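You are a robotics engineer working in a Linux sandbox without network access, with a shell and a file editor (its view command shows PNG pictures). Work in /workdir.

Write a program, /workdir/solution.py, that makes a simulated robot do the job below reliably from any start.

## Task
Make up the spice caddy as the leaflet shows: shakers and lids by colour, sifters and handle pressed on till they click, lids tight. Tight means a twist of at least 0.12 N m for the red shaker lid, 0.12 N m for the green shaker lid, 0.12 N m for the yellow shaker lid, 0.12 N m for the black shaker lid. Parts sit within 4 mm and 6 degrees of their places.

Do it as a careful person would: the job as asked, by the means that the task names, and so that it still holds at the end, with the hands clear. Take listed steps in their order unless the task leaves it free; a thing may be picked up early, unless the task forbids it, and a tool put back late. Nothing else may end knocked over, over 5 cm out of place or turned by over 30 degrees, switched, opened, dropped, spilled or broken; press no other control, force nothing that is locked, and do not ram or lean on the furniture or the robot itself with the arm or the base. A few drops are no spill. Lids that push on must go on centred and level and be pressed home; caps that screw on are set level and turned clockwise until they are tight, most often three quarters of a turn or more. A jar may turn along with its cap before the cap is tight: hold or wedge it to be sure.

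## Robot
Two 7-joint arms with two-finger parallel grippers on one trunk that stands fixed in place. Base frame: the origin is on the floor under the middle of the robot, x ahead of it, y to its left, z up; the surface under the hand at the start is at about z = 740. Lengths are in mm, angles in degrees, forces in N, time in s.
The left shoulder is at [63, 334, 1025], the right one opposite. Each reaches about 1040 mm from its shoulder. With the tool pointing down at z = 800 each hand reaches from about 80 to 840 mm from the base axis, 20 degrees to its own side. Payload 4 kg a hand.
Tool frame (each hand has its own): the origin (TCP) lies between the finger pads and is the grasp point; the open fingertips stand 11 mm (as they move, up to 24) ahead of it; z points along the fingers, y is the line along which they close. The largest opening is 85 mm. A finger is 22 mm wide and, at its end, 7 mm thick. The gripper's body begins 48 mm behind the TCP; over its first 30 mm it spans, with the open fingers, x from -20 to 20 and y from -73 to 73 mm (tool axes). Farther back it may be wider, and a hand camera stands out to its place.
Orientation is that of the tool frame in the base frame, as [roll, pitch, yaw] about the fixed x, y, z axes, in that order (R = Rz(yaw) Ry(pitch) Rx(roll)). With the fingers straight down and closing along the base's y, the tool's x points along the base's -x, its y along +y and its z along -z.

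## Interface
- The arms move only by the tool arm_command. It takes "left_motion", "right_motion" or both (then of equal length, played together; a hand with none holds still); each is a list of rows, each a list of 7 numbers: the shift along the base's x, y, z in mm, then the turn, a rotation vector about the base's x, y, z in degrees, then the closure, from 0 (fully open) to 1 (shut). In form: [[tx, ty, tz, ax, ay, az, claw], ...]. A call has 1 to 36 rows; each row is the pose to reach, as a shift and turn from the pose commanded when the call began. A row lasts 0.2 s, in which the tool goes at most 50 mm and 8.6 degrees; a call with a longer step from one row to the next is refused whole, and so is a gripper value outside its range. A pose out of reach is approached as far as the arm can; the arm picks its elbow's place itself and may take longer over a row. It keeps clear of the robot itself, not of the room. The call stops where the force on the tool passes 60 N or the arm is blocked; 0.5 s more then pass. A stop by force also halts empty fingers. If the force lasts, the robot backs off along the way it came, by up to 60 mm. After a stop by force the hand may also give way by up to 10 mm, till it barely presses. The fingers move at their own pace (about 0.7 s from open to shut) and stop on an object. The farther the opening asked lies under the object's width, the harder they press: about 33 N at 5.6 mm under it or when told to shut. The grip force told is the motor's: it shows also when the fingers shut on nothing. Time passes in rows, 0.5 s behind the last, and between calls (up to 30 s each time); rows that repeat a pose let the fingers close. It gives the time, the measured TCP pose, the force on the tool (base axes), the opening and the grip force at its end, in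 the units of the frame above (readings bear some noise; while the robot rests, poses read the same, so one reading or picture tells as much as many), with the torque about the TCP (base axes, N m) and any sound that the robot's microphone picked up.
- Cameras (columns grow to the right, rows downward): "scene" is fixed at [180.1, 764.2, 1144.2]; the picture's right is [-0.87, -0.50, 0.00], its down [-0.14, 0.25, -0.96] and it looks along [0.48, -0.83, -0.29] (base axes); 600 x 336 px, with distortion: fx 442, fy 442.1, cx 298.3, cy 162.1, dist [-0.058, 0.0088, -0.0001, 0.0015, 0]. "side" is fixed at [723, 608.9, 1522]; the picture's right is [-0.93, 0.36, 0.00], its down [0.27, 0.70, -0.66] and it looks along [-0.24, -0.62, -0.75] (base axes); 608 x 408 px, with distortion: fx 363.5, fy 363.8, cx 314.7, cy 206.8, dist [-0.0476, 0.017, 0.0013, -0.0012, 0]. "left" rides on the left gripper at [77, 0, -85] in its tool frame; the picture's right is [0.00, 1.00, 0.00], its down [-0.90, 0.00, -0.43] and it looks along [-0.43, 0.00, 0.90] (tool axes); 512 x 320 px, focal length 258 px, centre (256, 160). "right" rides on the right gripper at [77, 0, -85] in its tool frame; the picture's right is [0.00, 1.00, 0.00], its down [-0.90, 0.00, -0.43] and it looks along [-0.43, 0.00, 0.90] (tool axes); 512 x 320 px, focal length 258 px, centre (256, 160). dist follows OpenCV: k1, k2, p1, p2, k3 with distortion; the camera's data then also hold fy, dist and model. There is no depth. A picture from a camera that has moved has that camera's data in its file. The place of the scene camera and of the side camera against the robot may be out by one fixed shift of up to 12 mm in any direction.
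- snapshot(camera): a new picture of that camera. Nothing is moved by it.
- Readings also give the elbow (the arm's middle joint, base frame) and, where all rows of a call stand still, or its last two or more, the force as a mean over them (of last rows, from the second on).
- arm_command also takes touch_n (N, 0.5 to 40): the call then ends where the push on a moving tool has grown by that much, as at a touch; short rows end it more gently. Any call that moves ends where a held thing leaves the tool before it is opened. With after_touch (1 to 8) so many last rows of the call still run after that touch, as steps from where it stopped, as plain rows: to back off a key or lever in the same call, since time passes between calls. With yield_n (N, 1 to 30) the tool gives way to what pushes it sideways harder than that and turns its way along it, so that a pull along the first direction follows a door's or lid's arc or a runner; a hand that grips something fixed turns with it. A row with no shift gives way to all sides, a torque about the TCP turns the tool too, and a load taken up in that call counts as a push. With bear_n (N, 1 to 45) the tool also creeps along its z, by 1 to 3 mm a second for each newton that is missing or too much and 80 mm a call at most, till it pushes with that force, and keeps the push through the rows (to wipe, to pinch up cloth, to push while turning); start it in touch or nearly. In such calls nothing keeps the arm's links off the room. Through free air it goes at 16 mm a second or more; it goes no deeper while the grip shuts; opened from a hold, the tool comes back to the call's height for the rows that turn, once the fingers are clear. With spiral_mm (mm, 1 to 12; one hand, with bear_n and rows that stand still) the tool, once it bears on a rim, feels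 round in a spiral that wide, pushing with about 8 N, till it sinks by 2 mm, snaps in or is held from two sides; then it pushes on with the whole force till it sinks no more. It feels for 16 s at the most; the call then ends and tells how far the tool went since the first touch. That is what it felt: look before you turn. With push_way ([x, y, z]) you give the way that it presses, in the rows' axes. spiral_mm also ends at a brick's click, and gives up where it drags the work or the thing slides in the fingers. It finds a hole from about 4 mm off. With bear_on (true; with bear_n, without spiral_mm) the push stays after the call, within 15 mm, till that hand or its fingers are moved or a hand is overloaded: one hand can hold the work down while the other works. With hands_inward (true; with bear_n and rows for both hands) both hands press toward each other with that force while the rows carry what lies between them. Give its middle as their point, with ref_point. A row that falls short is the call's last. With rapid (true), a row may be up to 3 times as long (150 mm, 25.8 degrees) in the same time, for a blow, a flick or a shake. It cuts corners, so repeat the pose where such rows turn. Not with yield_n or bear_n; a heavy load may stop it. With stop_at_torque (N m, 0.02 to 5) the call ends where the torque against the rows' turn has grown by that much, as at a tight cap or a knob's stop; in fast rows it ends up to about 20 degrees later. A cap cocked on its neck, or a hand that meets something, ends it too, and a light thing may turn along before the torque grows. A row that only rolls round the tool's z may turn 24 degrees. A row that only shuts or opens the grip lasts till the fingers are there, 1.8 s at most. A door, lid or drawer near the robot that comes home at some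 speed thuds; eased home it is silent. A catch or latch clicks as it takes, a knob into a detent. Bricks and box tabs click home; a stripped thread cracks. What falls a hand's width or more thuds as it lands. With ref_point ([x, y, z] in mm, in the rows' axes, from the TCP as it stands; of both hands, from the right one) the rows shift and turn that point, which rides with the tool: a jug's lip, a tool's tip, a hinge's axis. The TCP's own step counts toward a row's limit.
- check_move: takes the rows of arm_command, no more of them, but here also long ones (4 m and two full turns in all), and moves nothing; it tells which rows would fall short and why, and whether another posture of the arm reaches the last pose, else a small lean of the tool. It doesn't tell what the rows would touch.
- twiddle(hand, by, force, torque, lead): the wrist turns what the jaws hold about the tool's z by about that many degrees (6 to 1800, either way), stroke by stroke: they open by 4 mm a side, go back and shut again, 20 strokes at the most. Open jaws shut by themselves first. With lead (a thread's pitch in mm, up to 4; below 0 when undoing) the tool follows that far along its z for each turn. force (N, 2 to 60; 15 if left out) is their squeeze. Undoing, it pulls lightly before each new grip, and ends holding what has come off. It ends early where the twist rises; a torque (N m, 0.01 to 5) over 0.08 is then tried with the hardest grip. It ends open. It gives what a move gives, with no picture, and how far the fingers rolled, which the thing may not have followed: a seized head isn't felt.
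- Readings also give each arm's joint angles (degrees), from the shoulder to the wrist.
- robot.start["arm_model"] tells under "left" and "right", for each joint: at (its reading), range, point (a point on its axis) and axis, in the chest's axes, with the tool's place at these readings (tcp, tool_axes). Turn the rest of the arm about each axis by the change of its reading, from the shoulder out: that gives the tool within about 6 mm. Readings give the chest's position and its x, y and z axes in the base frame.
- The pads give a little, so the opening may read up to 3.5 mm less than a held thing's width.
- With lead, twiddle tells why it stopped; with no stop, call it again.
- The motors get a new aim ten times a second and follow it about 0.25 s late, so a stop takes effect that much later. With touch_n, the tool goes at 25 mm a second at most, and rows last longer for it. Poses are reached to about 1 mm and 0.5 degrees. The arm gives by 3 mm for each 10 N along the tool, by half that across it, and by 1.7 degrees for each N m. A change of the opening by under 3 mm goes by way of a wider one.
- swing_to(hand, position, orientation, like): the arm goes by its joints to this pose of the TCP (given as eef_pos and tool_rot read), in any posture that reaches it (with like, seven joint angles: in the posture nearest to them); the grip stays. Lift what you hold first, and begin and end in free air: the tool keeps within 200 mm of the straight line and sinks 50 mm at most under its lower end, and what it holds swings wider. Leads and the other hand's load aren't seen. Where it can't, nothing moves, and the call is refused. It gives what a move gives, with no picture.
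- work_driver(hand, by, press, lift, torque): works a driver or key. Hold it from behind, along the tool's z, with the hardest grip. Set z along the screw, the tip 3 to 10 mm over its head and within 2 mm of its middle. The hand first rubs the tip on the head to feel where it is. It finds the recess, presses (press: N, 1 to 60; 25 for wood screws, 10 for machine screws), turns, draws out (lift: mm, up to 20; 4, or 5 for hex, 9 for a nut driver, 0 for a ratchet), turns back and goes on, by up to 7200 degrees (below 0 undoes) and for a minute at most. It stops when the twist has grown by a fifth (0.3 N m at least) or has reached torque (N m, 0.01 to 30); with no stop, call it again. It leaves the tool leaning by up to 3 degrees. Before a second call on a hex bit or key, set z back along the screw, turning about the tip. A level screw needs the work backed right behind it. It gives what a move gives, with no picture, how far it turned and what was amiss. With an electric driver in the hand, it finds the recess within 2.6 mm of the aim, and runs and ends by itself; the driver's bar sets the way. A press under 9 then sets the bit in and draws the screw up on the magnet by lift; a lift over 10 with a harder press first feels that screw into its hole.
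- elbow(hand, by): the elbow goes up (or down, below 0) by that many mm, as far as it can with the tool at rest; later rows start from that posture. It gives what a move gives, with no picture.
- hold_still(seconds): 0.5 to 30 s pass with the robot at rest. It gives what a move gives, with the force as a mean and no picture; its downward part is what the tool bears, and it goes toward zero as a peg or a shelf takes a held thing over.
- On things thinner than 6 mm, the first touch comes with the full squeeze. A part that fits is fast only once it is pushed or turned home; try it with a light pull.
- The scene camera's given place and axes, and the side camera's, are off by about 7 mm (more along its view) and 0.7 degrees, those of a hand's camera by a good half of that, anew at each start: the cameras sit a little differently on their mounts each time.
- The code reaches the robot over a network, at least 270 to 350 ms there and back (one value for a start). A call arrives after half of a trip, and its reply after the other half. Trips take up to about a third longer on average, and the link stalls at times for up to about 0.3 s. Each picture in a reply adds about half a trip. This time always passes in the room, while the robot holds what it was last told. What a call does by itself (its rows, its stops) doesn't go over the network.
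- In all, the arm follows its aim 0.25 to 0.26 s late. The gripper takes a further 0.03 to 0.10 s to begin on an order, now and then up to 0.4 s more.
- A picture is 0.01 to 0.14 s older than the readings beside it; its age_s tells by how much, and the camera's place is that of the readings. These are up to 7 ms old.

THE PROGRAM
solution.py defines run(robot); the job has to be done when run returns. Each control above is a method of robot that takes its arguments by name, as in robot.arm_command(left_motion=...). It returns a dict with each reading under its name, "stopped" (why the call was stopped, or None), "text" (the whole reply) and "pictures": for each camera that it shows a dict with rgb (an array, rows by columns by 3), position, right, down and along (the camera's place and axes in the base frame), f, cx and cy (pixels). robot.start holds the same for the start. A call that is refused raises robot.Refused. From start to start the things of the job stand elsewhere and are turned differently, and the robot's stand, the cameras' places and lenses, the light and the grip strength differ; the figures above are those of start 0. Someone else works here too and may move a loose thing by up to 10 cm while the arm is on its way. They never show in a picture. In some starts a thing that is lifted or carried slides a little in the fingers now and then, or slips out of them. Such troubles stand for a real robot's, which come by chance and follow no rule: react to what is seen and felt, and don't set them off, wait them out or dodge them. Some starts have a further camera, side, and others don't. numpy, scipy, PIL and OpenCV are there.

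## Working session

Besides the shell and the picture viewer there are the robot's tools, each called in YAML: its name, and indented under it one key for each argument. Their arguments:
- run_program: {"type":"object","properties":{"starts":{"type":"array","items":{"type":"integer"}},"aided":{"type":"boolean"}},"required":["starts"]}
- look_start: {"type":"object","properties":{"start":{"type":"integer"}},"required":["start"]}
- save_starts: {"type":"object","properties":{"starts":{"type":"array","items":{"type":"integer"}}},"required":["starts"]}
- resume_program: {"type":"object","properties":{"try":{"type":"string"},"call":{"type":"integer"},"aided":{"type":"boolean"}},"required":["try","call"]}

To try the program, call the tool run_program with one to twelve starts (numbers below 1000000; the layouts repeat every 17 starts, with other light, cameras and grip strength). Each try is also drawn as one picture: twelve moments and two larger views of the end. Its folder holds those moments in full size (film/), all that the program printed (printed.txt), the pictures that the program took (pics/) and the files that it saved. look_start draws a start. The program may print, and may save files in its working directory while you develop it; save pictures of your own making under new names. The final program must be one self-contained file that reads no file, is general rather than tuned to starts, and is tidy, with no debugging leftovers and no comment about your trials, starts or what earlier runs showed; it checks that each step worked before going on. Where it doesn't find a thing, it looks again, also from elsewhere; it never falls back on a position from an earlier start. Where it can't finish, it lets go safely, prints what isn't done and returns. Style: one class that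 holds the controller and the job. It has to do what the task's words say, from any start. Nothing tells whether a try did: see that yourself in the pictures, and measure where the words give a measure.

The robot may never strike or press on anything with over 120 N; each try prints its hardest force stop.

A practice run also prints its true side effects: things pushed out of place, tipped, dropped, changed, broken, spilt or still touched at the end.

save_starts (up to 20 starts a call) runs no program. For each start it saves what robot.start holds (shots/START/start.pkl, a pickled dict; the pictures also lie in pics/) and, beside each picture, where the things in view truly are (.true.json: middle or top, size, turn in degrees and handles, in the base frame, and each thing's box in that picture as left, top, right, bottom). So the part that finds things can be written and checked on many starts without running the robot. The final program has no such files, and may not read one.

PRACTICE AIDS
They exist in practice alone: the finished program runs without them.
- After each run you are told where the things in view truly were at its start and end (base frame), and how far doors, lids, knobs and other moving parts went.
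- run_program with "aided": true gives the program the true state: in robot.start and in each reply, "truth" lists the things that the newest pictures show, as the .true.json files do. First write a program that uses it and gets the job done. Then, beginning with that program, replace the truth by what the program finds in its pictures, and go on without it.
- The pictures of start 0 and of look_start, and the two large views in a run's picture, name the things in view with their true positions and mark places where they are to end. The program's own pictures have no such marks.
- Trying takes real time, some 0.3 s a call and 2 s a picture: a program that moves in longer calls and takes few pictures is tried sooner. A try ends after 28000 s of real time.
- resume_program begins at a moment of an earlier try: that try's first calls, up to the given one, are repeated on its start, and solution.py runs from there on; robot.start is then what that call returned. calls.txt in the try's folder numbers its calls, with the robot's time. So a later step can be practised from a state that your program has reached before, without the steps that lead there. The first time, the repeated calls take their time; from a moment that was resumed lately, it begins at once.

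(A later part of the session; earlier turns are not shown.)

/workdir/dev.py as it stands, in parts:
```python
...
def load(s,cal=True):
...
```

```bash
cd /workdir && cat src/c_vis.py
```

```text
# ---------------------------------------------------------------- outlines

def caddy_outline():
    parts = [rectangle(89.8, 89.8, CADDY_HEIGHT, 16), rectangle(6.2, 6.2, CADDY_HEIGHT, 3)]
    for x, y in POCKETS.values():
        parts.append(rectangle(24.2, 24.2, CADDY_HEIGHT, 8, (x, y)))
        parts.append(rectangle(6.55, 24.05, CADDY_HEIGHT, 6, (np.sign(x) * 80.6, y)))
    return joined(parts)


def shaker_outline(eye):
    """The silhouette of the spice, and the label and its lettering on each face that the eye sees."""
    parts = []
    low, high = SPICE_SPAN
    for quarter in range(4):
        face = spin(UP * 90 * quarter)
        x, y, z = eye @ face
        lines = []
        if (x > 21) != (z > high):
            steep = z - high > 2 * (23 - x) > 0
            lines.append(line((23.2, 0, 56.7) if steep else (20.9, 0, high), Y * 15.5, 9))
        if (x > 21) != (z < low):
            lines.append(line((20.9, 0, low), Y * 14, 6))
        if (x > 21) != (y > 21):
            lines.append(line((19.2, 19.2, 21), UP * 11, 4))
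        if unit((x - 23, y, z - 45))[0] > 0.2:
            lines += [line((23.2, 0, level), Y * 15.5, 6) for level in (33.9, 41.2, 47.8, 56.7)]
            lines += [line((23.2, side, 45.3), UP * 10, 5) for side in (-17.8, 17.8)]
        parts += [(points @ face.T, tangents @ face.T) for points, tangents in lines]
    return joined(parts)


def turned_outline(kind, eye):
    """The silhouette and the sharp rims of a turned part, as far as the eye sees them."""
    radii, heights = PROFILE[kind].T
    length = np.r_[0, np.cumsum(np.hypot(np.diff(radii), np.diff(heights)))]
    along = np.arange(1.5, length[-1] - 1, 0.25)
    r, z = (ndimage.gaussian_filter1d(np.interp(along, length, v), 5, mode="nearest") for v in (radii, heights))
    outward, upward = unit(np.c_[np.gradient(z), -np.gradient(r)]).T
    grazing = (outward * r + upward * (z - eye[2])) / np.maximum(outward * np.hypot(*eye[:2]), 1e-6)
    seen = abs(grazing) < 1
    parts = []
    for side in (-1, 1):
        a = np.radians(heading(eye)) + side * np.arccos(grazing[seen])
        out = np.c_[np.cos(a), np.sin(a), 0 * a]
        points = out * r[seen, None] + UP * z[seen, None]
        normals = out * outward[seen, None] + UP * upward[seen, None]
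        rays = unit(points - eye)
        walked = np.cumsum(np.linalg.norm(np.diff(rays, axis=0, prepend=rays[:1]), axis=1))
        evenly = np.unique((walked * np.linalg.norm(eye) // 3), return_index=True)[1][1:]
        parts.append((points[evenly], unit(np.cross(normals, rays))[evenly]))
    rims = (0, 2) if kind == "handle" else (0, -1)
    parts += [circle(radii[i], heights[i], int(2 * radii[i])) for i in rims]
    points, tangents = joined(parts)
    rays = points[:, None] + unit(eye - points)[:, None] * np.arange(2, 130, 2.0)[:, None]
    inside = np.hypot(rays[..., 0], rays[..., 1]) < np.interp(rays[..., 2], heights, radii, 0, 0) - 0.4
    free = ~inside.any(1)
    return points[free], tangents[free]


def outline(item, eye):
    """Edge points and their tangents in the thing's own frame; eye is given in that frame too."""
    if item.kind == "caddy":
        return caddy_outline()
    if item.kind == "tray":
        return rectangle(*np.subtract(TRAY_HALVES[item.colour], 1), TRAY_RIM - 2, 20)
    if item.kind == "shaker":
        return shaker_outline(eye)
    return turned_outline(item.kind, eye)


# ---------------------------------------------------------------- pictures

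def project(view, points):
    local = (points - view.pos) @ view.axes
    return local[..., :2] / np.maximum(local[..., 2:], 1) * view.f + view.centre


def sample(image, pixels, how=cv2.INTER_LINEAR):
    pixels = np.atleast_2d(pixels[..., 0]).astype(np.float32), np.atleast_2d(pixels[..., 1]).astype(np.float32)
    return cv2.remap(image, *pixels, how)


def blot(mask, view, points):
    if ((points - view.pos) @ view.axes[:, 2]).min() > 5:
        cv2.fillConvexPoly(mask, cv2.convexHull(project(view, points).round().astype(np.int32)), 0)


def mounted(view, mount):
    """The view with its camera at the given place on the hand: a shift and a turn from the nominal one."""
    pos = view.tcp + view.tool @ (CAMERA_PLACE + mount[:3])
    return Record(**{**vars(view), "pos": pos, "axes": view.tool @ spin(mount[3:]) @ CAMERA_AXES})


def make_view(picture, tcp, tool, opening, mount):
    """A hand camera's picture with its pose, its colours, the run of its edges and a mask against the fingers."""
    image = cv2.GaussianBlur(picture["rgb"].astype(np.float32), (0, 0), 0.7)
    log = np.log(image + 6)
    tones = np.dstack([log[..., 0] - log[..., 1], log[..., 1] - log[..., 2], log.mean(2)])
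    gain = 32 / (image.mean(2, keepdims=True) + 30)
    dx, dy = (gain * cv2.Sobel(image, cv2.CV_32F, *order) for order in ((1, 0), (0, 1)))
    grain = np.dstack([(dx * dx - dy * dy).sum(2), 2 * (dx * dy).sum(2)])
    grain /= (dx * dx + dy * dy).sum(2, keepdims=True) + 250
    view = mounted(Record(tcp=tcp, tool=tool, image=image, tones=tones, grain=grain, f=picture["f"],
                          centre=np.array([picture["cx"], picture["cy"]]),
                          clear=np.ones(image.shape[:2], np.uint8)), mount)
    half, tip = opening / 2, tip_lead(opening)
    for side in (-1, 1):
        blot(view.clear, view, tcp + lattice((-13, 13), side * (half + np.r_[-1, 16]), (tip + 2, tip - 40)) @ tool.T)
        blot(view.clear, view, tcp + lattice((-21, 21), side * (half + np.r_[0, 36]), (tip - 34, -45)) @ tool.T)
    return view


def plan_points(z):
    return np.dstack([PLAN, np.full(PLAN.shape[:2], z)])


def table_tone(views):
    """The table's colour as a camera shows it: the commonest warm tone under it."""
    points = plan_points(TABLE)[60:260:3, 100:-100:3]
    tones = np.concatenate([sample(v.tones, project(v, points))[sample(v.clear, project(v, points), 0) > 0]
                            for v in views])
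    warm = tones[tones[:, 1] > np.percentile(tones[:, 1], 60) - 0.1]
    return np.median(warm, 0).astype(np.float32)


def likeness(view, shade):
    """How well each pixel matches a shade, from 0 to 1; "spot" is for small dark holes, "ridge" for thin bright rims."""
    if shade in ("spot", "ridge"):
        how = cv2.MORPH_BLACKHAT if shade == "spot" else cv2.MORPH_TOPHAT
        return np.clip(3 * cv2.morphologyEx(view.tones[..., 2], how, np.ones((9, 9), np.uint8)), 0, 1)
    mean, spread = np.float32(SHADES[shade])
    match = np.exp(-0.5 * (((view.tones - mean) / spread) ** 2).sum(2))
    return match / (match + likeness(view, "table") + 0.15) if shade == "wood" else match


def plan_layers(views, shade, z):
    """Each view's likeness laid on the level plane at z, and how well that view sees each cell."""
    points = plan_points(z)
    layers, weights = [], []
    for view in views:
        pixels = project(view, points)
        layers.append(sample(likeness(view, shade), pixels))
        ray = points - view.pos
        weights.append(sample(view.clear, pixels, cv2.INTER_NEAREST) * (ray[..., 2] ** 2 / (ray ** 2).sum(2)) ** 2)
    return np.array(layers), np.array(weights)


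def pattern(item):
    """A thing's look from above, as level sets of points in its frame: (shade, points, weight)."""
    def rings(z, *radii):
        return np.concatenate([circle(r, z, int(r) + 4)[0] for r in radii])

    colour = item.colour
    if item.kind == "caddy":
        marks = [(c, lattice(np.sign(x) * np.array([78, 83]), y + np.arange(-18, 19, 6), [CADDY_HEIGHT]), 0.2)
                 for c, (x, y) in POCKETS.items()]
        return marks + [("wood", lattice(np.arange(-80, 81, 10), (-15, 15), [CADDY_HEIGHT]), 0.2)]
    if item.kind == "tray":
        half = np.array(TRAY_HALVES[colour])
        inside, rim, outside = (rectangle(*half + step, 10, 20)[0] for step in (-14, -3, 3))
        return [("steel", inside, 0.3), ("table", rim, -0.8), ("table", outside, 0.8)]
    spice = f"{colour} spice"
    if item.kind == "shaker" and lies(item):
        def patch(across, along):
            return lattice([22], across, along) @ [UP @ item.rot, np.cross(UP @ item.rot, UP), UP]

        return [(spice, patch((-12, 0, 12), (10, 18, 26)), 0.7), (spice, patch((-40, 40), (10, 26)), -0.4),
                (colour, patch((-12, -4, 4, 12), (37, 53)), 0.6), (colour, patch((-12, 0, 12), (18, 75)), -0.4)]
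    if item.kind == "shaker":
        return [(spice, rings(SPICE_SPAN[1], 4, 10, 16), 0.9), (spice, rings(SPICE_SPAN[1], 34), -0.5),
                (colour, rings(45, 22, 25), 0.4), (colour, rings(45, 40), -0.4)]
    if item.kind in CAPS and askew(item):
        half = HEIGHT[item.kind] / 2
        inside, around = rings(half, 4, 10, 15), circle(36, 0, 30)[0] @ item.rot + UP * half
        if item.kind == "lid":
            return [(colour, inside, 1), (colour, around, -0.6)]
        return [("steel", inside, 0.35), ("steel", around, -0.2), ("ridge", rings(0, 18), 0.35)]
    if item.kind == "sifter":
        return [("white", rings(11, 5, 15, 16), 0.4), ("spot", rings(11, 1, 9, 10, 11), 1.5),
                ("spot", rings(11, 15), -1)]
    if item.kind == "lid":
        return [(colour, rings(25, 6, 14, 20), 1), (colour, rings(25, 28, 34), -0.7)]
    if lies(item):
        shaft = np.arange(26, 140, 5)
        return [("wood", lattice([0], (-5, 0, 5), shaft), 1), ("wood", lattice([0], (-19, 19), shaft), -0.5)]
    return [("wood", rings(z, *radii), weight) for z in (45, 85, 125) for radii, weight in (((2, 5), 0.33), ((26,), -0.2))]


def resemblance(views, item):
    """How well the colours at a thing's place match its pattern."""
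    total = 0.0
    for shade, points, weight in pattern(item):
        pixels = [project(view, placed(item, points)) for view in views]
        values = np.concatenate([sample(likeness(v, shade), p)[sample(v.clear, p, cv2.INTER_NEAREST) > 0]
                                 for v, p in zip(views, pixels)])
        total += weight * values.sum() / max(len(values), 3)
    return total


def candidates(views, item, yaws, allowed, count):
    """The thing at those places and turns on the plan where its pattern matches best."""
    parts = [(shade, placed(item, points), weight) for shade, points, weight in pattern(item)]
    maps = {}
    for shade, z in {(shade, round(points[0, 2])) for shade, points, _ in parts}:
        layers, weights = plan_layers(views, shade, z)
        maps[shade, z] = np.float32((layers * weights).sum(0) / (weights.sum(0) + 0.02))
    scores = np.zeros((len(yaws), *allowed.shape), np.float32)
    for score, yaw in zip(scores, yaws):
        for shade, points, weight in parts:
            cells = np.round((points @ spin(UP * yaw).T)[:, :2] / CELL).astype(int)
            reach = abs(cells).max()
            kernel = np.zeros((2 * reach + 1,) * 2, np.float32)
            np.add.at(kernel, tuple((cells + reach).T), weight / len(cells))
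            score += cv2.filter2D(maps[shade, round(points[0, 2])], -1, kernel, borderType=cv2.BORDER_CONSTANT)
    best = scores.max(0) * allowed
    peaks = np.argwhere((best == ndimage.maximum_filter(best, 11)) & (best > 0.15))
    found = []
    for i, j in sorted(peaks, key=lambda peak: -best[tuple(peak)])[:count]:
        turn = spin(UP * yaws[scores[:, i, j].argmax()])
        found.append(moved(item, turn @ item.pos + [*PLAN[i, j], 0], turn @ item.rot))
    return found


def edge_offsets(view, pixels, tangents, reach):
    """Along each point's normal: how far off the picture's edge lies, and how clear it is."""
    normals = tangents[:, ::-1] * (-1, 1)
    steps = np.arange(-reach - 1.5, reach + 1.51, 0.5)
    lines = pixels[:, None] + steps[:, None] * normals[:, None]
    profile = sum(sample(view.image, lines + k * tangents[:, None]) for k in (-1, 0, 1)) / 3
    slope = np.linalg.norm(profile[:, 2:] - profile[:, :-2], axis=2) * 130 / (profile[:, 1:-1].mean(2) + 30)
    before, here, after, steps = slope[:, :-2], slope[:, 1:-1], slope[:, 2:], steps[2:-2]
    peak = (here >= after) & (here > before)
    pick = np.arange(len(lines)), np.argmax(peak * np.sqrt(here) * np.exp(-0.7 * (steps / reach) ** 2), 1)
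    bend = np.minimum(before[pick] - 2 * here[pick] + after[pick], -1e-6)
    offsets = steps[pick[1]] + 0.25 * np.clip((before[pick] - after[pick]) / bend, -2, 2)
    usable = sample(view.clear, lines, cv2.INTER_NEAREST).min(1) > 0
    return normals, offsets, peak[pick] * np.clip((here[pick] - 2) / 8, 0, 1), usable


def fit(views, item, spread, reach, axes=np.eye(3), pivot=None, mount=None):
    """Lays a thing's outline on the edges in the views and returns the thing as it fits.

    The thing may shift along and turn about the given axes, each by about its spread.
    With a mount, the camera's place on the hand is fitted as well. The result tells how many whole
    outlines' worth the views have shown, and its support is the share of that which lies on an edge.
    """
    pivot = item.pos if pivot is None else pivot
    spread = np.maximum(spread if mount is None else [*spread, 8, 8, 12, 1, 1, 1], 1e-3)

    def posed(x):
        turn = spin(axes @ x[3:6])
        return moved(item, pivot + turn @ (item.pos - pivot) + axes @ x[:3], turn @ item.rot)

    def traced(view, x, points):
        return project(view if mount is None else mounted(view, mount + x[6:]), placed(posed(x), points))

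    x = np.zeros(len(spread))
    for width in np.geomspace(reach, 1.5, 7):
        rows, count = [], 0
        for view in views:
            now = posed(x)
            points, tangents = outline(item, (view.pos - now.pos) @ now.rot)
            pixels = traced(view, x, points)
            normals, offsets, clarity, usable = edge_offsets(
                view, pixels, unit(traced(view, x, points + 0.1 * tangents) - pixels), width)
            slopes = np.stack([((traced(view, x + step, points) - pixels) * normals).sum(1) / 0.05
                               for step in np.eye(len(x)) * 0.05], 1)
            rows.append((slopes[usable], offsets[usable], clarity[usable]))
            count += len(points)
        slopes, offsets, clarity = joined(rows)
        step = np.zeros(len(x))
        for share in (0.6, 0.3, 0.2, 0.2):
            weights = clarity / (1 + ((offsets - slopes @ step) / max(share * width, 0.35)) ** 2)
            step = np.linalg.solve(slopes.T @ (slopes * weights[:, None]) + np.diag(spread ** -2.0),
                                   slopes.T @ (weights * offsets) - x / spread ** 2)
        x = x + step
    found = posed(x)
    found.support = (clarity * (abs(offsets - slopes @ step) < 0.8)).sum() / max(len(offsets), 30)
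    found.shown = len(views) * len(offsets) / count
    found.mount = None if mount is None else mount + x[6:]
    return found


def seeing(views, item):
    """Those of the views that show the thing's middle."""
    return [v for v in views if sample(v.clear, project(v, middle(item)), cv2.INTER_NEAREST).any()]


def masked(views, blockers):
    """The views without the pixels that the given things cover."""
    views = [Record(**{**vars(view), "clear": view.clear.copy()}) for view in views]
    for view in views:
        for blocker in blockers:
            blot(view.clear, view, hull(blocker))
    return views


def sweep(views, poses, shifts):
    """Tries a thing in each of its poses at each shift; returns it where most of its outline runs along edges."""
    scores = np.zeros((len(poses), len(shifts)))
    for score, item in zip(scores, poses):
        count = 30
        for view in views:
            points, tangents = outline(item, (view.pos - item.pos) @ item.rot)
            run = project(view, placed(item, points + tangents)) - project(view, placed(item, points))
            doubled = 2 * np.arctan2(run[:, 1], run[:, 0])
            pixels = project(view, placed(item, points) + shifts[:, None])
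            usable = sample(view.clear, pixels, cv2.INTER_NEAREST)
            score -= ((sample(view.grain, pixels) * np.c_[np.cos(doubled), np.sin(doubled)]).sum(2) * usable).sum(1)
            count = count + usable.sum(1)
        score /= count
    pose, shift = np.unravel_index(scores.argmax(), scores.shape)
    return moved(poses[pose], poses[pose].pos + shifts[shift], poses[pose].rot)


def rated(views, item):
    return moved(item, item.pos, item.rot, rating=item.support * np.sqrt(max(resemblance(views, item), 0)))


def settle(views, guess, doubt, rise=0.3, blockers=()):
    """Fits and rates a thing at rest whose place is in doubt by so much, and its height by rise."""
    views = masked(seeing(views, guess), blockers)
    if not views:
        return moved(guess, guess.pos, guess.rot, support=0.0, rating=0.0)
    steps = np.linspace(-doubt, doubt, 2 * int(doubt / 1.2) + 1)
    shifts, yaws, spread = lattice(steps, steps, [0]), [0], (3, 3, rise, 0, 0, 0)
    if guess.kind in ("caddy", "tray"):
        yaws, spread = np.arange(-4, 5) * doubt / 10, (3, 3, 0, 0, 0, 2)
    elif guess.kind == "handle" and lies(guess):
        yaws, spread = range(-9, 10, 3), (4, 4, 2 * rise, 2.5 * rise, 2.5 * rise, 3)
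        shifts = lattice(2.5 * steps, steps, [0]) @ spin(UP * heading(guess.rot[:, 2])).T
    elif guess.kind == "handle":
        spread = (3, 3, max(rise, 1), 1, 1, 0)
    elif askew(guess):
        yaws, spread = range(-20, 21, 4), (3, 3, max(rise, 1), 1.5, 1.5, 4)
    elif guess.kind == "shaker":
        yaws, spread = range(-45, 45, 5), (3, 3, rise, 0, 0, 4)
    start = sweep(views, [turned(guess, UP * yaw, middle(guess)) for yaw in yaws], shifts)
    return rated(views, fit(views, start, spread, 4.0, pivot=middle(start)))


def search(views, kind, colour, allowed, level=TABLE, count=3):
    """Likely things of one kind that stand at a level within the allowed cells of the plan, the best first.

    The handle may also lie.
    """
    yaws = {"caddy": range(0, 360, 5), "tray": range(0, 180, 3)}.get(kind, [0])
    foot = level + {"caddy": 0, "tray": 0, "handle": 7}.get(kind, 2)
    guesses = candidates(views, thing(kind, colour, (0, 0, foot)), yaws, allowed, count)
    if kind == "handle":
        lying = thing(kind, colour, (-HEIGHT[kind] / 2, 0, level + 19), spin(Y * 90))
        for guess in candidates(views, lying, range(0, 180, 6), allowed, count):
            guesses += [guess, turned(guess, UP * 180, placed(guess, UP * (HEIGHT[kind] / 2 + 10)))]
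    doubt = 3.0 if kind == "tray" else 10.0
    return sorted((settle(views, guess, doubt, rise=2.0) for guess in guesses), key=lambda found: -found.rating)


def search_fallen(views, kind, colour, allowed, level, count=3):
    """Likely shakers or caps that have come to rest any way up."""
    if kind == "shaker":
        lying = thing(kind, colour, (-HEIGHT[kind] / 2, 0, level + 27), spin(Y * 90))
        guesses = candidates(views, lying, range(0, 360, 10), allowed, count)
        guesses += candidates(views, thing(kind, colour, (0, 0, level)), [0], allowed, 1)
        tips, rolls = lattice((-12, 0, 12), (-12, 0, 12), [0]), range(0, 90, 10)
    else:
        inverted = thing(kind, colour, (0, 0, level + HEIGHT[kind] + 4), spin(Y * 180))
        guesses = candidates(views, inverted, [0], allowed, count)
        tips, rolls = lattice(*[range(-90, 91, 15)] * 2, [0]), [0]
    turns = [rotvec(spin(tip) @ spin(UP * roll)) for tip in tips if np.linalg.norm(tip) < 96 for roll in rolls]
    steps = np.arange(-10.5, 11, 1.5)
    found = []
    for guess in guesses:
        near = sorted(seeing(views, guess), key=lambda view: np.linalg.norm(view.pos - guess.pos))[:3]
        if near:
            poses = [rested(turned(guess, guess.rot @ turn, middle(guess)), level + 1) for turn in turns]
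            item = sweep(near, poses, lattice(steps, steps, [0]))
            for _ in range(2):
                item = fit(near, item, (3, 3, 3, 5, 5, 5), 4.0, pivot=middle(item))
            found.append(rated(near, right_way_up(near, item)))
    return [item for item in found if askew(item)]


def right_way_up(views, item):
    """A cap, turned over if need be, so that its mouth is the end where a bright rim runs round a dark inside."""
    rims = []
    for view in views if item.kind in CAPS else []:
        facing = unit(view.pos - middle(item)) @ item.rot[:, 2]
        rim, inside = (project(view, placed(item, circle(RADIUS[item.kind] - r, HEIGHT[item.kind] * (facing > 0), 36)[0]))
                       for r in (1.3, 5))
        contrast = (sample(view.tones, rim) - sample(view.tones, inside))[..., 2][sample(view.clear, rim, 0) > 0]
        if len(contrast) > 12:
            rims.append((abs(facing), facing > 0, np.median(contrast)))
    if not rims:
        return item
    _, top_seen, contrast = max(rims)
    return turned(item, item.rot[:, 0] * 180, middle(item)) if top_seen == (contrast > MOUTH[item.kind]) else item


def with_block(views, tray):
    """The long tray, turned so that its block is at the end where the views show wood."""
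    def wood(turn):
        top = placed(turn, lattice((-14, 14), np.array([-14, 14]) - BLOCK_PLACE, [BLOCK_HEIGHT]))
        return sum((sample(likeness(v, "wood"), project(v, top)) * sample(v.clear, project(v, top))).sum() for v in views)

    return max(tray, turned(tray, UP * 180, tray.pos), key=wood)


def in_hand(view, guess):
    """Fits and rates a held thing; it is taken to have slid or pivoted between the pads only if that fits better."""
    _, closing, along = view.tool.T
    pinch = view.tcp + along * np.clip((middle(guess) - view.tcp) @ along, 0, 18 if guess.kind in CAPS else 0)
    shifts = lattice(np.arange(-6, 6.1, 0.75), [0], np.arange(-18, 27.1, 0.75)) @ view.tool.T
    best = fit([view], guess, (0.3, 0.6, 0.1, 0.1, 0.1, 0.2), 3.0, view.tool, pinch)
    for pitches, give in (([0], 0.2), (range(-12, 13, 3), 1.0)):
        start = sweep([view], [turned(guess, closing * pitch, pinch) for pitch in pitches], shifts)
        found = fit([view], start, (1.5, 0.6, 1.0, 0.2, give, 0.2), 4.0, view.tool, pinch)
        best = found if found.support > max(best.support + 0.12, 0.5) else best
    return rated([view], best)


def footprint(item, margin):
    """The cells of the plan under a thing, with a margin round it."""
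    mask = np.zeros(PLAN.shape[:2], np.uint8)
    cells = ((hull(item)[:, :2] - PLAN[0, 0]) / CELL).round().astype(np.int32)
    cv2.fillConvexPoly(mask, cv2.convexHull(cells[:, ::-1].copy()), 1)
    return cv2.distanceTransform(1 - mask, cv2.DIST_L2, 5) * CELL <= margin


def surroundings(views, known):
    """For each cell of the plan: how deep it lies in what stands round the work; below 0 on free table."""
    layers, weights = plan_layers(views, "table", TABLE)
    bare = ndimage.binary_opening((layers * (weights > 0.02)).max(0) > 0.25, iterations=3)
    for item in known:
        bare |= footprint(item, 14)
    core = ndimage.distance_transform_edt(~bare) * CELL > 40
    free = ndimage.distance_transform_edt(~core) * CELL > 40
    labels, _ = ndimage.label(free)
    free = ndimage.binary_fill_holes(labels == np.bincount(labels[free]).argmax())
    return (ndimage.distance_transform_edt(~free) - ndimage.distance_transform_edt(free)) * CELL
```

```bash
cd /workdir && cat st.sh lg.sh rp.py; ls runs | tail -30; sh lg.sh 014_start93 178 192 | cut -c1-260
```

```text
# st.sh run step [maxlines] [width]: log of one step
awk -v s=$2 '/-- step/{on=($5==s)} on' runs/$1/log.txt | sed -e 's/, /,/g' -e "s/{'touch_n': \([0-9.]*\)}/tn\1/" -e 's/stopped in row \([0-9]*\) ([a-z ]*): the force on the tool changed.*/TOUCH\1/' -e 's/stopped in row \([0-9]*\) ([a-z ]*): the held thing left.*/LEFT\1/' -e 's/arm_c //' -e 's/^ *[0-9]* //' -e 's/\.0\([],]\)/\1/g' -e 's/-0\([],]\)/0\1/g' | cut -c1-${4:-160} | head -${3:-60}
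# lg.sh run from to  (call numbers)
awk -v a=$2 -v b=$3 '$2>=a && $2<=b' runs/$1/log.txt | sed -e 's/, /,/g' -e "s/{'touch_n': \([0-9.]*\)}/tn\1/" -e 's/stopped in row \([0-9]*\) ([a-z ]*): the force on the tool changed.*/TOUCH\1/' -e 's/stopped in row \([0-9]*\) ([a-z ]*): the held thing left.*/LEFT\1/' -e 's/arm_c //' -e 's/^  //' -e 's/\.0\([],]\)/\1/g' -e 's/-0\([],]\)/0\1/g' | cut -c1-${4:-150}
import pickle,sys,numpy as np
R=pickle.load(open(f'runs/{sys.argv[1]}/replies.pkl','rb'))
for n in map(int,sys.argv[2:]):
    name,k,o=R[n-1]; h=k.get('hand') or ('left' if 'left_motion' in k else 'right'); other='left' if h=='right' else 'right'
    rows=k.get(h+'_motion'); print(n,name,{a:b for a,b in k.items() if 'motion' not in a},rows and (len(rows),np.round(rows[-1],1).tolist()))
    print('  ',' | '.join(l for l in o['text'].split('\n') if not l.startswith((other,'chest',h+'_joint',h+'_elbow')))[:900])
011_start63
011_start64
011_start65
011_start67
012_start68
012_start69
012_start70
012_start71
012_start72
012_start73
012_start76
012_start77
012_start78
012_start81
012_start83
012_start84
013_start85
013_start86
013_start87
013_start88
013_start89
013_start90
014_start89
014_start91
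014_start92
014_start93
014_start94
014_start95
014_start96
014_start97
448 178 r [550.8,-148.8,797] [-180,0,15] F [1,0,0] w 37.8 
448 179 in_hand sifter None [550.6,-149,772.5] z[0,0,1] y-164.8 s0.91 r0.77 ERR[-0.4,0,0] tilt 0/0 tool [-0.3,0.1,24.5] d [-0.3,0.1,0] [0,0,0]
450 180 r [550.5,-149.3,889.9] [-180,0,15] F [-1,0,-2] w 37.8 
454 181 r [362.3,100.7,886.7] [-180,0,44] F [0,0,0] w 37.8 
454 182 in_hand sifter None [361.9,100.3,864.3] z[0,0,1] y-135.8 s0.92 r0.75 ERR[-0.1,-0.7,-0.2] tilt 0/1 tool [-0.6,0,22.4] d [-0.3,-0.1,-2.1] [0,0,0
454 182 settle caddy None [408.5,146.3,740] z[0,0,1] y-0.6 s0.86 r0.35 ERR[-0.5,-0.7,0] tilt 0/0 d [-0.2,-0.3,0] -0.0
457 183 r [362.1,102.1,862.1] [-180,0,44] F [0,-1,0] w 37.8 tn6
463 184 r [363.5,101.6,850.2] [180,0,44] F [-2,-3,16] w 37.8 tn20
463 184 push -0.7
466 185 r [363.7,102.3,850.1] [-180,-1,44] F [-4,-6,31] w 37.8 tn20
466 185 push 8.2
468 186 r [363.2,101.6,850.6] [-180,-1,44] F [0,0,0] w 48.9  heard: snap
471 187 r [361.9,100.3,891.6] [180,0,44] F [0,1,0] w 48.9 
471 187 !! the right hand fell short of its aim
471 187 == fit_sifter green
475 188 r [463.1,-225.9,893.6] [-180,0,15] F [0,0,0] w 55.6 
477 189 r [461.8,-226.8,810.1] [-180,0,15] F [0,1,0] w 55.6 
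480 190 r [463.3,-225.6,786.7] [-180,0,15] F [0,0,0] w 55.6 tn6
480 191 settle sifter None [463,-227.1,740.1] z[0,0,1] y-0.0 s0.89 r0.84 ERR[0,-0.1,0.6] tilt 0/0 d [0.4,-0.6,0.1] -0.0
482 192 r [463.1,-225.5,777.5] [-180,0,15] F [0,0,1] w 55.6 
```

```bash
cd /workdir && python3 rp.py 014_start93 183 184 185 186 187; cat ed.py
```

```text
183 arm_command {'touch_n': 6} (11, [0.1, -0.0, -26.8, 0.0, -0.0, -0.0, 1.0])
   t: 457.4 | right_eef_pos: [362.1, 102.1, 862.1] | right_tool_rot: [-180.0, -0.1, 44.2] | right_contact_force: [0.1, -0.6, -0.2] | right_mean force: [0.18, 0.11, -0.29] | right_ft_torque: [0.02, 0.05, 0.01] | right_grip_width: 37.8 | right_grasp_force: 29.5 | right joints allow a turn about the tool's z of: [210.0, -230.0]
184 arm_command {'touch_n': 20} (23, [0.0, -0.1, -20.7, 0.0, -0.0, 0.0, 1.0])
   t: 462.9 | right_eef_pos: [363.5, 101.6, 850.2] | right_tool_rot: [179.9, -0.5, 44.3] | right_contact_force: [-1.6, -3.0, 15.6] | right_mean force: [-0.76, -3.27, 15.57] | right_ft_torque: [-0.1, -0.01, 0.01] | right_grip_width: 37.8 | right_grasp_force: 29.1 | right joints allow a turn about the tool's z of: [210.0, -230.0]
185 arm_command {'touch_n': 20} (11, [0.0, 0.0, -9.0, 0.0, 0.0, 0.0, 1.0])
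   t: 465.9 | right_eef_pos: [363.7, 102.3, 850.1] | right_tool_rot: [-180.0, -0.7, 44.4] | right_contact_force: [-4.3, -6.1, 31.1] | right_mean force: [-3.22, -6.72, 30.7] | right_ft_torque: [-0.21, 0.09, 0.06] | right_grip_width: 37.8 | right_grasp_force: 29.6 | right joints allow a turn about the tool's z of: [210.0, -230.0]
186 arm_command {} (2, [0.0, 0.0, 0.0, 0.0, 0.0, 0.0, 0.4])
   t: 468.3 | right_eef_pos: [363.2, 101.6, 850.6] | right_tool_rot: [-180.0, -0.7, 44.4] | right_contact_force: [-0.4, -0.2, 0.0] | right_mean force: [-0.23, -0.14, 0.07] | right_ft_torque: [0.0, -0.03, -0.01] | right_grip_width: 48.9 | right_grasp_force: 0.1 | right joints allow a turn about the tool's z of: [210.0, -230.0] | heard: snap
187 arm_command {} (10, [0.0, 0.0, 60.0, 0.0, 0.0, 0.0, 0.4])
   t: 471.2 | right_eef_pos: [361.9, 100.3, 891.6] | right_tool_rot: [180.0, 0.0, 44.4] | right_contact_force: [0.2, 0.7, -0.4] | right_mean force: [-0.04, -0.2, 0.0] | right_ft_torque: [0.0, -0.03, 0.02] | right_grip_width: 48.9 | right_grasp_force: 0.0 | right joints allow a turn about the tool's z of: [210.0, -230.0]
def sub(f,a,b,n=1):
    s=open(f).read(); assert s.count(a)==n,(f,a,s.count(a)); open(f,'w').write(s.replace(a,b))
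def between(f,a,b,new):
    s=open(f).read(); i=s.index(a); j=s.index(b,i); open(f,'w').write(s[:i]+new+s[j:])
A,B,C,D,J,Z='src/a_head.py','src/b_geo.py','src/c_vis.py','src/d_arm.py','src/e_job.py','src/z_dev.py'
```

```bash
cd /workdir && cat > x6.py <<'EOF'
import pickle,sys,glob,numpy as np
for f in sorted(glob.glob('runs/01[24]_*/replies.pkl')):
    R=pickle.load(open(f,'rb'))
    for i in range(1,len(R)-2):
        n,k,o=R[i]
        if n!='arm_command' or isinstance(o,str): continue
        h='left' if 'left_motion' in k else 'right'
        F=o[h+'_contact_force'][2]
        n2,k2,o2=R[i+1]; n3,k3,o3=R[i+2]
        if F>8 and n2=='arm_command' and n3=='arm_command' and h+'_motion' in k2 and h+'_motion' in k3 and abs(np.array(k2[h+'_motion'])[:,:3]).max()<.01:
            print(f[5:16],i+1,'touch' if o['stopped'] else '-','F',F,'z',o[h+'_eef_pos'][2],'open->',o2[h+'_eef_pos'][2],o2[h+'_contact_force'][2],'rise',round(k3[h+'_motion'][-1][2],1),'-> base',round(o3[h+'_eef_pos'][2]-k3[h+'_motion'][-1][2],1), 'snap' in o['text'], 'snap' in o2['text'])
EOF
python3 x6.py | awk '{print}' | head -60
```

```text
012_start68 165 - F 19.0 z 852.7 open-> 852.7 -0.2 rise 60.0 -> base 844.4 True False
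012_start68 200 - F 16.3 z 852.9 open-> 853.0 0.0 rise 60.0 -> base 845.3 True False
012_start69 178 - F 11.2 z 852.9 open-> 853.0 -0.9 rise 60.0 -> base 845.2 True False
012_start69 196 - F 14.0 z 852.8 open-> 852.8 -0.6 rise 60.0 -> base 842.6 True False
012_start69 271 - F 16.6 z 853.2 open-> 853.5 -0.5 rise 60.0 -> base 843.7 True False
012_start69 289 - F 14.4 z 853.7 open-> 853.7 0.2 rise 60.0 -> base 844.0 True False
012_start70 192 - F 15.1 z 853.8 open-> 853.8 -0.9 rise 60.0 -> base 844.2 True False
012_start70 209 - F 11.1 z 853.6 open-> 853.6 -0.3 rise 60.0 -> base 846.8 True False
012_start70 226 - F 13.5 z 852.5 open-> 852.6 -0.3 rise 60.0 -> base 844.7 True False
012_start71 165 - F 16.8 z 853.3 open-> 853.4 -0.2 rise 60.0 -> base 844.4 True False
012_start71 182 - F 15.8 z 852.6 open-> 852.6 -0.2 rise 60.0 -> base 843.4 True False
012_start71 199 - F 13.0 z 853.2 open-> 853.2 -0.1 rise 60.0 -> base 843.6 True False
012_start71 216 - F 17.2 z 853.2 open-> 853.2 -0.2 rise 60.0 -> base 842.1 True False
012_start72 176 - F 12.7 z 855.5 open-> 855.5 0.2 rise 60.0 -> base 847.0 True False
012_start72 193 - F 15.8 z 853.0 open-> 853.0 -0.2 rise 60.0 -> base 844.6 True False
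012_start72 210 - F 10.2 z 852.7 open-> 852.7 -0.2 rise 60.0 -> base 844.5 True False
012_start72 227 - F 11.7 z 853.0 open-> 853.1 0.6 rise 60.0 -> base 845.2 True False
012_start73 161 - F 16.3 z 853.6 open-> 853.6 -0.2 rise 60.0 -> base 843.7 True False
012_start73 183 - F 10.8 z 854.1 open-> 854.2 0.4 rise 60.0 -> base 845.9 True False
012_start73 201 - F 16.7 z 853.8 open-> 853.8 0.2 rise 60.0 -> base 845.1 True False
012_start73 219 - F 13.0 z 853.3 open-> 853.2 0.0 rise 60.0 -> base 844.6 True False
012_start76 185 - F 16.6 z 853.5 open-> 853.9 -0.7 rise 60.0 -> base 842.9 True False
012_start76 202 - F 11.3 z 852.9 open-> 852.9 -0.2 rise 60.0 -> base 844.5 True False
012_start76 219 - F 15.3 z 852.5 open-> 852.4 0.2 rise 60.0 -> base 843.4 True False
012_start76 318 - F 16.0 z 896.3 open-> 896.3 0.0 rise 60.0 -> base 885.0 True False
012_start77 185 - F 13.3 z 853.0 open-> 853.0 -0.6 rise 60.0 -> base 844.1 True False
012_start77 221 - F 13.3 z 852.8 open-> 852.8 -0.2 rise 60.0 -> base 843.4 True False
012_start77 238 - F 14.2 z 853.1 open-> 853.3 0.0 rise 60.0 -> base 844.5 True False
012_start78 166 - F 14.1 z 852.8 open-> 852.8 0.0 rise 60.0 -> base 844.5 True False
012_start78 183 - F 16.5 z 853.0 open-> 852.9 -0.5 rise 60.0 -> base 843.4 True False
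012_start78 246 - F 12.0 z 852.8 open-> 852.9 0.5 rise 60.0 -> base 844.6 True False
012_start81 180 - F 15.8 z 852.7 open-> 852.9 -0.7 rise 60.0 -> base 843.4 True False
012_start81 198 - F 17.2 z 853.2 open-> 853.2 0.8 rise 60.0 -> base 844.0 True False
012_start81 216 - F 13.7 z 854.0 open-> 853.9 -0.2 rise 60.0 -> base 844.7 True False
012_start83 167 - F 11.7 z 853.5 open-> 853.6 -0.1 rise 60.0 -> base 844.4 True False
012_start83 193 - F 16.8 z 854.1 open-> 854.4 0.2 rise 60.0 -> base 845.5 True False
012_start83 210 - F 14.6 z 853.3 open-> 853.3 -0.7 rise 60.0 -> base 843.8 True False
012_start83 228 - F 13.3 z 854.1 open-> 854.1 0.7 rise 60.0 -> base 844.9 True False
012_start84 206 - F 12.7 z 852.5 open-> 852.6 -0.6 rise 60.0 -> base 844.0 True False
012_start84 223 - F 16.0 z 853.5 open-> 853.6 0.1 rise 60.0 -> base 844.2 True False
012_start84 241 - F 13.6 z 853.7 open-> 853.7 0.3 rise 60.0 -> base 845.0 True False
014_start89 178 - F 15.4 z 853.4 open-> 853.4 0.4 rise 60.0 -> base 844.1 True False
014_start89 195 - F 14.0 z 852.5 open-> 852.5 0.1 rise 60.0 -> base 844.3 True False
014_start89 212 - F 13.3 z 852.5 open-> 852.6 0.2 rise 60.0 -> base 843.8 True False
014_start89 229 - F 13.0 z 852.1 open-> 852.1 -0.5 rise 60.0 -> base 844.1 True False
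014_start91 165 - F 14.8 z 852.9 open-> 852.9 1.2 rise 60.0 -> base 843.9 True False
014_start91 182 - F 15.6 z 853.1 open-> 852.8 0.1 rise 60.0 -> base 843.8 True False
014_start91 199 - F 10.5 z 853.7 open-> 853.7 0.1 rise 60.0 -> base 845.8 True False
014_start91 236 - F 13.1 z 853.3 open-> 853.4 -0.4 rise 60.0 -> base 843.9 True False
014_start92 228 - F 11.6 z 853.0 open-> 853.1 0.5 rise 60.0 -> base 843.2 True False
014_start92 246 - F 11.7 z 853.5 open-> 853.6 0.7 rise 60.0 -> base 844.5 True False
014_start92 263 - F 14.1 z 853.3 open-> 853.3 0.5 rise 60.0 -> base 844.8 True False
014_start93 167 - F 15.4 z 853.0 open-> 852.7 0.2 rise 60.0 -> base 843.8 True False
014_start93 185 - F 31.1 z 850.1 open-> 850.6 0.0 rise 60.0 -> base 831.6 False True
014_start94 204 - F 15.1 z 852.0 open-> 852.0 0.3 rise 60.0 -> base 843.0 True False
014_start94 221 - F 16.7 z 853.3 open-> 853.3 -0.2 rise 60.0 -> base 843.9 True False
014_start94 238 - F 13.0 z 853.1 open-> 853.2 -0.3 rise 60.0 -> base 844.1 True False
014_start94 255 - F 13.1 z 852.6 open-> 852.6 -0.4 rise 60.0 -> base 843.6 True False
014_start94 358 - F 16.3 z 895.9 open-> 895.9 0.7 rise 60.0 -> base 887.0 True False
014_start95 185 - F 13.6 z 853.0 open-> 853.1 -0.5 rise 60.0 -> base 844.3 True False
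```

```bash
cd /workdir && cat runs/014_start92/printed.txt | cut -c1-250 | head -20; grep -n "DROPPED\|refound\|!!\|plan \|-- step" runs/014_start92/log.txt | cut -c1-220 | tail -32
```

```text
setback in fit_shaker green (the held thing left the tool)
setback in fit_sifter red (the held thing left the tool)
setback in fit_sifter black (the left hand fell short of its aim)
setback in fit_sifter black (the left hand fell short of its aim)
setback in fit_sifter black (the left hand fell short of its aim)
setback in fit_sifter black (the left hand fell short of its aim)
setback in fit_sifter black (the left hand fell short of its aim)
not done: fit_sifter black
not done: fit_lid red
not done: fit_lid green
not done: fit_lid yellow
not done: fit_lid black
not done: fit_handle
not done: inspect
fitted 7 t 708.1 calls 279 real 729
4:8 3 -- step 1 survey after call 2
61:159 60 -- step 2 bring_caddy_near after call 59
81:206 77 -- step 3 fit_shaker red after call 76
93:230 87 plan shaker [752.9, 204.0, 804.7] yaw -184 lean 0 open 64.0 room 9.0 worth 15.0 True
105:256 96 -- step 4 fit_shaker green after call 95
114:271 103 plan shaker [677.9, 404.2, 800.8] yaw -130 lean 0 open 64.0 room 9.0 worth 15.0 True
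119:278 107 DROPPED shaker green [677.9, 403.9, 779.5]
120:278 107 !! the held thing left the tool
126:294 114 refound shaker green [677.5, 404.1, 740.0] z[-0.0, -0.0, 1.0] y-46.1 s0.62 r0.48 ERR[0.5, 0.1, 0.0] tilt 0/0
136:325 122 plan shaker [677.4, 404.1, 800.7] yaw -137 lean 0 open 64.0 room 9.0 worth 15.0 True
150:357 133 -- step 5 fit_shaker yellow after call 132
159:372 140 plan shaker [646.8, 202.1, 804.8] yaw -178 lean 0 open 64.0 room 9.0 worth 15.0 True
173:401 151 -- step 6 fit_shaker black after call 150
182:417 158 plan shaker [852.2, 395.5, 800.7] yaw -196 lean 16 open 64.0 room 9.0 worth 7.0 True
201:455 175 plan shaker [661.4, 479.7, 800.8] yaw -120 lean 0 open 64.0 room 9.0 worth 14.9 True
213:480 184 -- step 7 fit_sifter red after call 183
225:503 194 plan sifter [659.2, -234.7, 768.8] yaw -165 lean 0 open 56.0 room 9.3 worth 15.0 True
231:515 199 DROPPED sifter None [596.5, -70.9, 864.5]
232:515 199 !! the held thing left the tool
242:547 213 refound sifter None [586.7, -128.3, 755.6] z[-0.123, -0.241, -0.963] y178.9 s0.88 r0.61 ERR[0.1, -0.6, 5.3] tilt 164/180
252:568 221 plan sifter [533.1, -168.1, 765.0] yaw -165 lean 0 open 56.0 room 9.3 worth 14.9 True
264:591 230 -- step 8 fit_sifter green after call 229
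274:608 238 plan sifter [550.5, -280.0, 765.0] yaw -180 lean 0 open 56.0 room 9.3 worth 14.8 True
287:633 248 -- step 9 fit_sifter yellow after call 247
297:649 256 plan sifter [549.7, -348.8, 765.0] yaw -180 lean 0 open 56.0 room 9.3 worth 14.8 True
309:672 265 -- step 10 fit_sifter black after call 264
315:685 269 !! the left hand fell short of its aim
319:689 271 !! the left hand fell short of its aim
323:693 273 !! the left hand fell short of its aim
327:697 275 !! the left hand fell short of its aim
331:701 277 !! the left hand fell short of its aim
332:701 277 -- step 11 park after call 276
```

```bash
cd /workdir && for s in 89 91 94 95 96 97; do echo "== $s"; grep "DROPPED\|refound\|!!\|REFUSED\|set_down" runs/014_start$s/log.txt | sed -e 's/, /,/g' | cut -d' ' -f2- | cut -c1-170; done
```

```text
== 89
163 refound sifter None [494.9,-180.2,740.0] z[0.0,0.0,1.0] y-0.0 s0.88 r0.85 ERR[-0.1,0.8,0.5] tilt 0/0
302 DROPPED lid black [625.1,-62.4,868.5]
302 !! the held thing left the tool
309 refound lid black [634.1,-67.8,744.0] z[-0.0,0.0,1.0] y-0.0 s0.93 r0.78 ERR[0.1,0.2,0.5] tilt 0/0
352 DROPPED handle None [571.4,171.9,917.8]
354 !! the held thing left the tool
369 refound handle None [587.9,183.3,760.0] z[0.69,0.724,-0.007] y-131.7 s0.68 r0.57 ERR[-0.2,-0.2,-0.5] tilt 90/91
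385 REFUSED swing_to it found no way there; nothing moved
385 == set_down
== 91
214 DROPPED sifter None [676.3,-188.8,854.2]
214 !! the held thing left the tool
221 refound sifter None [678.1,-189.2,744.0] z[-0.0,0.0,1.0] y-0.0 s0.85 r0.84 ERR[-0.9,-0.2,0.5] tilt 0/0
269 DROPPED lid green [755.6,-187.7,804.2]
269 !! the held thing left the tool
276 refound lid green [759.2,-186.5,744.0] z[-0.0,0.0,1.0] y-0.0 s0.90 r0.78 ERR[-0.8,0.5,0.5] tilt 0/0
308 DROPPED lid yellow [642.8,-73.1,868.5]
308 !! the held thing left the tool
322 refound lid yellow [703.9,-120.9,762.7] z[0.936,0.353,0.003] y111.1 s0.83 r0.65 ERR[-0.5,-0.5,-1.2] tilt 90/90
334 == set_down
352 == set_down
392 DROPPED lid black [589.6,-60.5,868.5]
392 !! the held thing left the tool
406 refound lid black [731.1,-60.0,764.9] z[0.0,-0.0,-1.0] y-0.0 s0.89 r0.50 ERR[0.1,0.0,0.4] tilt 180/180
416 == set_down
434 == set_down
== 94
109 DROPPED shaker green [617.8,327.7,835.3]
109 !! the held thing left the tool
116 refound shaker green [617.4,326.9,744.0] z[-0.0,-0.0,1.0] y13.0 s0.78 r0.58 ERR[-0.6,-0.1,0.0] tilt 0/0
160 == set_down
== 95
90 DROPPED shaker red [653.9,245.4,800.5]
90 !! the held thing left the tool
97 refound shaker red [654.2,244.9,744.0] z[-0.0,-0.0,1.0] y11.0 s0.84 r0.69 ERR[0.2,-0.1,0.0] tilt 0/0
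252 == set_down
310 DROPPED lid yellow [635.0,-311.8,782.7]
310 !! the held thing left the tool
317 refound lid yellow [629.3,-312.6,744.0] z[0.0,0.0,1.0] y-0.0 s0.92 r0.79 ERR[-0.7,0.4,0.5] tilt 0/0
349 DROPPED lid black [552.2,-107.7,876.5]
349 !! the held thing left the tool
356 refound lid black [560.6,-119.9,744.0] z[-0.0,0.0,1.0] y-0.0 s0.94 r0.73 ERR[-0.4,0.1,0.5] tilt 0/0
== 96
181 DROPPED sifter None [563.5,-104.4,802.6]
181 !! the held thing left the tool
188 refound sifter None [564.7,-103.8,744.0] z[0.0,0.0,1.0] y-0.0 s0.81 r0.79 ERR[-0.3,0.2,0.5] tilt 0/0
216 refound sifter None [594.9,-86.7,744.0] z[-0.0,-0.0,1.0] y-0.0 s0.91 r0.90 ERR[-0.1,0.3,0.5] tilt 0/0
== 97
140 refound shaker black [683.7,439.8,740.0] z[-0.0,0.0,1.0] y13.9 s0.85 r0.68 ERR[0.7,-0.2,0.0] tilt 0/0
190 DROPPED sifter None [480.2,-85.7,832.2]
190 !! the held thing left the tool
197 refound sifter None [482.4,-83.7,740.0] z[-0.0,0.0,1.0] y-0.0 s0.70 r0.66 ERR[-0.6,0.3,0.5] tilt 0/0
318 DROPPED lid black [664.7,-135.2,868.3]
318 !! the held thing left the tool
325 refound lid black [669.9,-136.3,744.0] z[-0.0,0.0,1.0] y0.0 s0.76 r0.66 ERR[-0.1,0.7,0.5] tilt 0/0
357 DROPPED handle None [594.4,-178.5,858.9]
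357 !! the held thing left the tool
372 refound handle None [611.0,-208.9,753.9] z[-0.259,0.961,0.1] y105.3 s0.72 r0.59 ERR[0.2,-0.2,1.1] tilt 84/84
```

```bash
cd /workdir && sh lg.sh 014_start92 265 271 200; python3 rp.py 014_start92 269; cat x5.py | head -30; sh lg.sh 014_start89 378 400 170
```

```text
672 265 r [491.8,-35.5,904.8] [180,0,44] F [0,1,0] w 49.6 
672 265 -- step 10 fit_sifter black after call 264
672 265 == fit_sifter black
675 266 r [492.5,-34.8,979.9] [180,0,44] F [0,-1,0] w 49.6 
678 267 r [401.6,-340.8,978.5] [-180,0,90] F [0,0,0] w 85.3 
683 268 l [573.2,-132.2,978.7] [-170,40,-139] F [0,0,0] w 56.0 
685 269 l [570.9,-132.6,902.6] [-170,40,-139] F [0,0,0] w 56.0  left hand out of reach,approached as far as the arm can: row 4 (row 4: the arm would meet the other arm; short by 40.0 mm and 0.0 degree
685 269 !! the left hand fell short of its aim
685 269 == fit_sifter black
688 270 l [569.2,-133.6,903.9] [-170,40,-139] F [0,0,0] w 56.0 
689 271 l [569.2,-133.6,903.8] [-170,40,-139] F [1,0,0] w 56.0  left hand out of reach,approached as far as the arm can: row 1 (row 1: the arm would meet the other arm; short by 12.0 mm and 0.0 degree
689 271 !! the left hand fell short of its aim
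689 271 == fit_sifter black
269 arm_command {} (8, [-0.6, -0.1, -153.1, -0.0, -0.0, -0.0, 0.3])
   t: 685.0 | left_eef_pos: [570.9, -132.6, 902.6] | left_tool_rot: [-170.0, 39.5, -139.4] | left_contact_force: [-0.2, 0.2, -0.1] | left_ft_torque: [-0.01, 0.03, -0.01] | left_grip_width: 56.0 | left_grasp_force: 0.0 | left hand out of reach, approached as far as the arm can: row 4 (row 4: the arm would meet the other arm; short by 40.0 mm and 0.0 degrees) | left joints allow a turn about the tool's z of: [110.0, -60.0]
from t5 import *
import time
def maker(run,step):
    S,depth=pickle.load(open(f'runs/{run}/states.pkl','rb')); m=CaddyMaker.__new__(CaddyMaker); vars(m).update(pickle.loads(S[step][3])); m.depth=depth; return m
if __name__=='__main__':
  IM=[]
  for run in sys.argv[2:]:
    V,R=load_run(run); m=maker(run,7); L=open(f'runs/{run}/log.txt').read().split('\n')
    for l in L:
        if 'DROPPED' in l: kind='lid' if 'lid' in l else 'sifter'
        if ' plan lid' in l or ' plan sifter' in l: pass
        if 'in_hand' in l: col=l.split()[4]; col=None if col=='None' else col
        if 'TRUTH' in l:
            n=int(l.split()[1]); T=ast.literal_eval(l[l.index('['):]); vs=[V[k] for k in V if n-4<=k<=n][-2:]
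            T=[t for t in T if kind=='sifter' or t[0].startswith(col)]
            m.loose=[t for t in m.loose if t.kind=='handle']; T0=T; T=T+[(u['name'],u['centre'],u['tilt']) for u in vs[0].truth if u['name']==T0[0][0]]
            t0=time.time(); f=m.spot_fallen(vs,kind,col,None); t1=time.time()-t0
            if f is None: print(run,n,kind,col,'NONE',T); continue
            u=min(T,key=lambda t:np.linalg.norm(middle(f)-t[1]))
            p=m.plan_grasp(f)
            print(run[-2:],n,kind,col,np.round(middle(f)-u[1]).astype(int).tolist(),int(u[1][2]),round(angle(f.rot[:,2],UP)),u[2],f'r{f.rating:.2f} {t1:.0f}s plan {p.worth:.0f} {getattr(p,"room",0):.0f}',end='')
            # with all true ones claimed: any false find?
            m.loose+=[thing(kind,col,np.array(t[1])-UP*HEIGHT[kind]/2) for t in T]; g=m.spot_fallen(vs,kind,col,None)
            IM+=[draw(v,g,sc=2,half=60) for v in vs] if g is not None else []
            print('' if g is None else f'  FALSE {middle(g).round()} r{g.rating:.2f} tilt {angle(g.rot[:,2],UP):.0f}')
  if IM: sheet(IM,6,sys.argv[1])
1057 378 l [620.9,211.9,804.7] [-165,0,46] F [0,0,-1] w 15.7 
1057 379 in_hand handle None [588.6,184.8,787.7] z[0.688,0.725,-0.009] y-41.6 s0.82 r0.60 ERR[0.5,1.4,0] tilt 91/91 tool [-41.9,0,17.7] d [4.2,0,-0.5] [0,-0.1,-0.1]
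1057 379 == hand_over
1061 380 l [621,212.2,1050.3] [-165,0,46] F [0,0,0] w 15.7 
1065 381 l [381.9,14.4,1050.7] [-180,0,-44] F [0,-1,-1] w 15.7 
1074 382 swing l [550.2,-150.1,975.2] [58,-90,78] F [0,-1,-1] w 15.6 {'position': [550,-150,975],'orientation': [180,-90,-44.40934278535333],'like': [44,52,0,120,0,-81,0]
1074 383 in_hand handle None [565.4,-165.1,931.7] z[0.007,-0.004,1] y135.8 s0.80 r0.57 ERR[0.9,-1.4,1.2] tilt 0/5 tool [-43.5,0,21.3] d [-1.6,0.1,3.6] [0,0,0.1]
1077 384 r [519.5,-369.5,1049.4] [180,0,90] F [0,-1,0] w 85.2 
1077 385 REFUSED swing_to it found no way there; nothing moved
1077 385 == set_down
1087 386 l [434.4,334.4,976] [-180,0,-30] F [0,1,0] w 15.6 
1090 387 l [433.7,334.4,833.7] [-180,0,-30] F [-1,0,0] w 15.6 
1092 388 l [434.5,334.6,807.9] [-180,-1,-30] F [0,0,0] w 15.6 tn6
1092 389 in_hand handle None [396.8,356.4,782.8] z[0.865,-0.501,0.002] y147.5 s0.80 r0.56 ERR[1.5,-1,-5.1] tilt 90/94 tool [-43.8,0,24.7] d [-0.3,0,3.4] [0,0,0.1]
1095 390 l [434.5,334.6,807.9] [-180,-1,-30] F [0,0,0] w 15.6 
1098 391 l [435,334.4,784] [-180,0,-30] F [-1,0,0] w 15.6 tn3
1101 392 l [435.1,334.8,775.4] [-180,-1,-30] F [0,0,1] w 15.6 tn3 TOUCH12
1102 393 l [434.9,334.8,775.6] [180,0,-30] F [0,0,-1] w 26.4 
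1105 394 l [434.7,335.2,825.6] [180,0,-30] F [0,0,-1] w 26.4 
1105 394 == fit_handle
1107 395 l [461.4,318.8,825.8] [180,0,-30] F [0,0,0] w 34.2 
1109 396 l [462.2,319,807.1] [180,0,-30] F [0,0,-1] w 34.2 tn6
1109 397 settle handle None [395.6,357.9,753.3] z[0.862,-0.507,0.011] y149.1 s0.73 r0.57 ERR[0.1,0.1,1.1] tilt 89/88 d [-1.9,1.3,-0.8] -0.3
1111 398 l [460.2,319.6,797.7] [180,0,-31] F [0,0,0] w 34.2 
1114 399 l [460.8,320,771.4] [180,0,-31] F [0,0,0] w 34.2 tn4
1114 400 settle handle None [396,357.7,752.1] z[0.861,-0.508,0.022] y149.3 s0.79 r0.53 ERR[0.4,-0.1,0.7] tilt 89/88 d [0.3,-0.2,-1.3] -0.0
```

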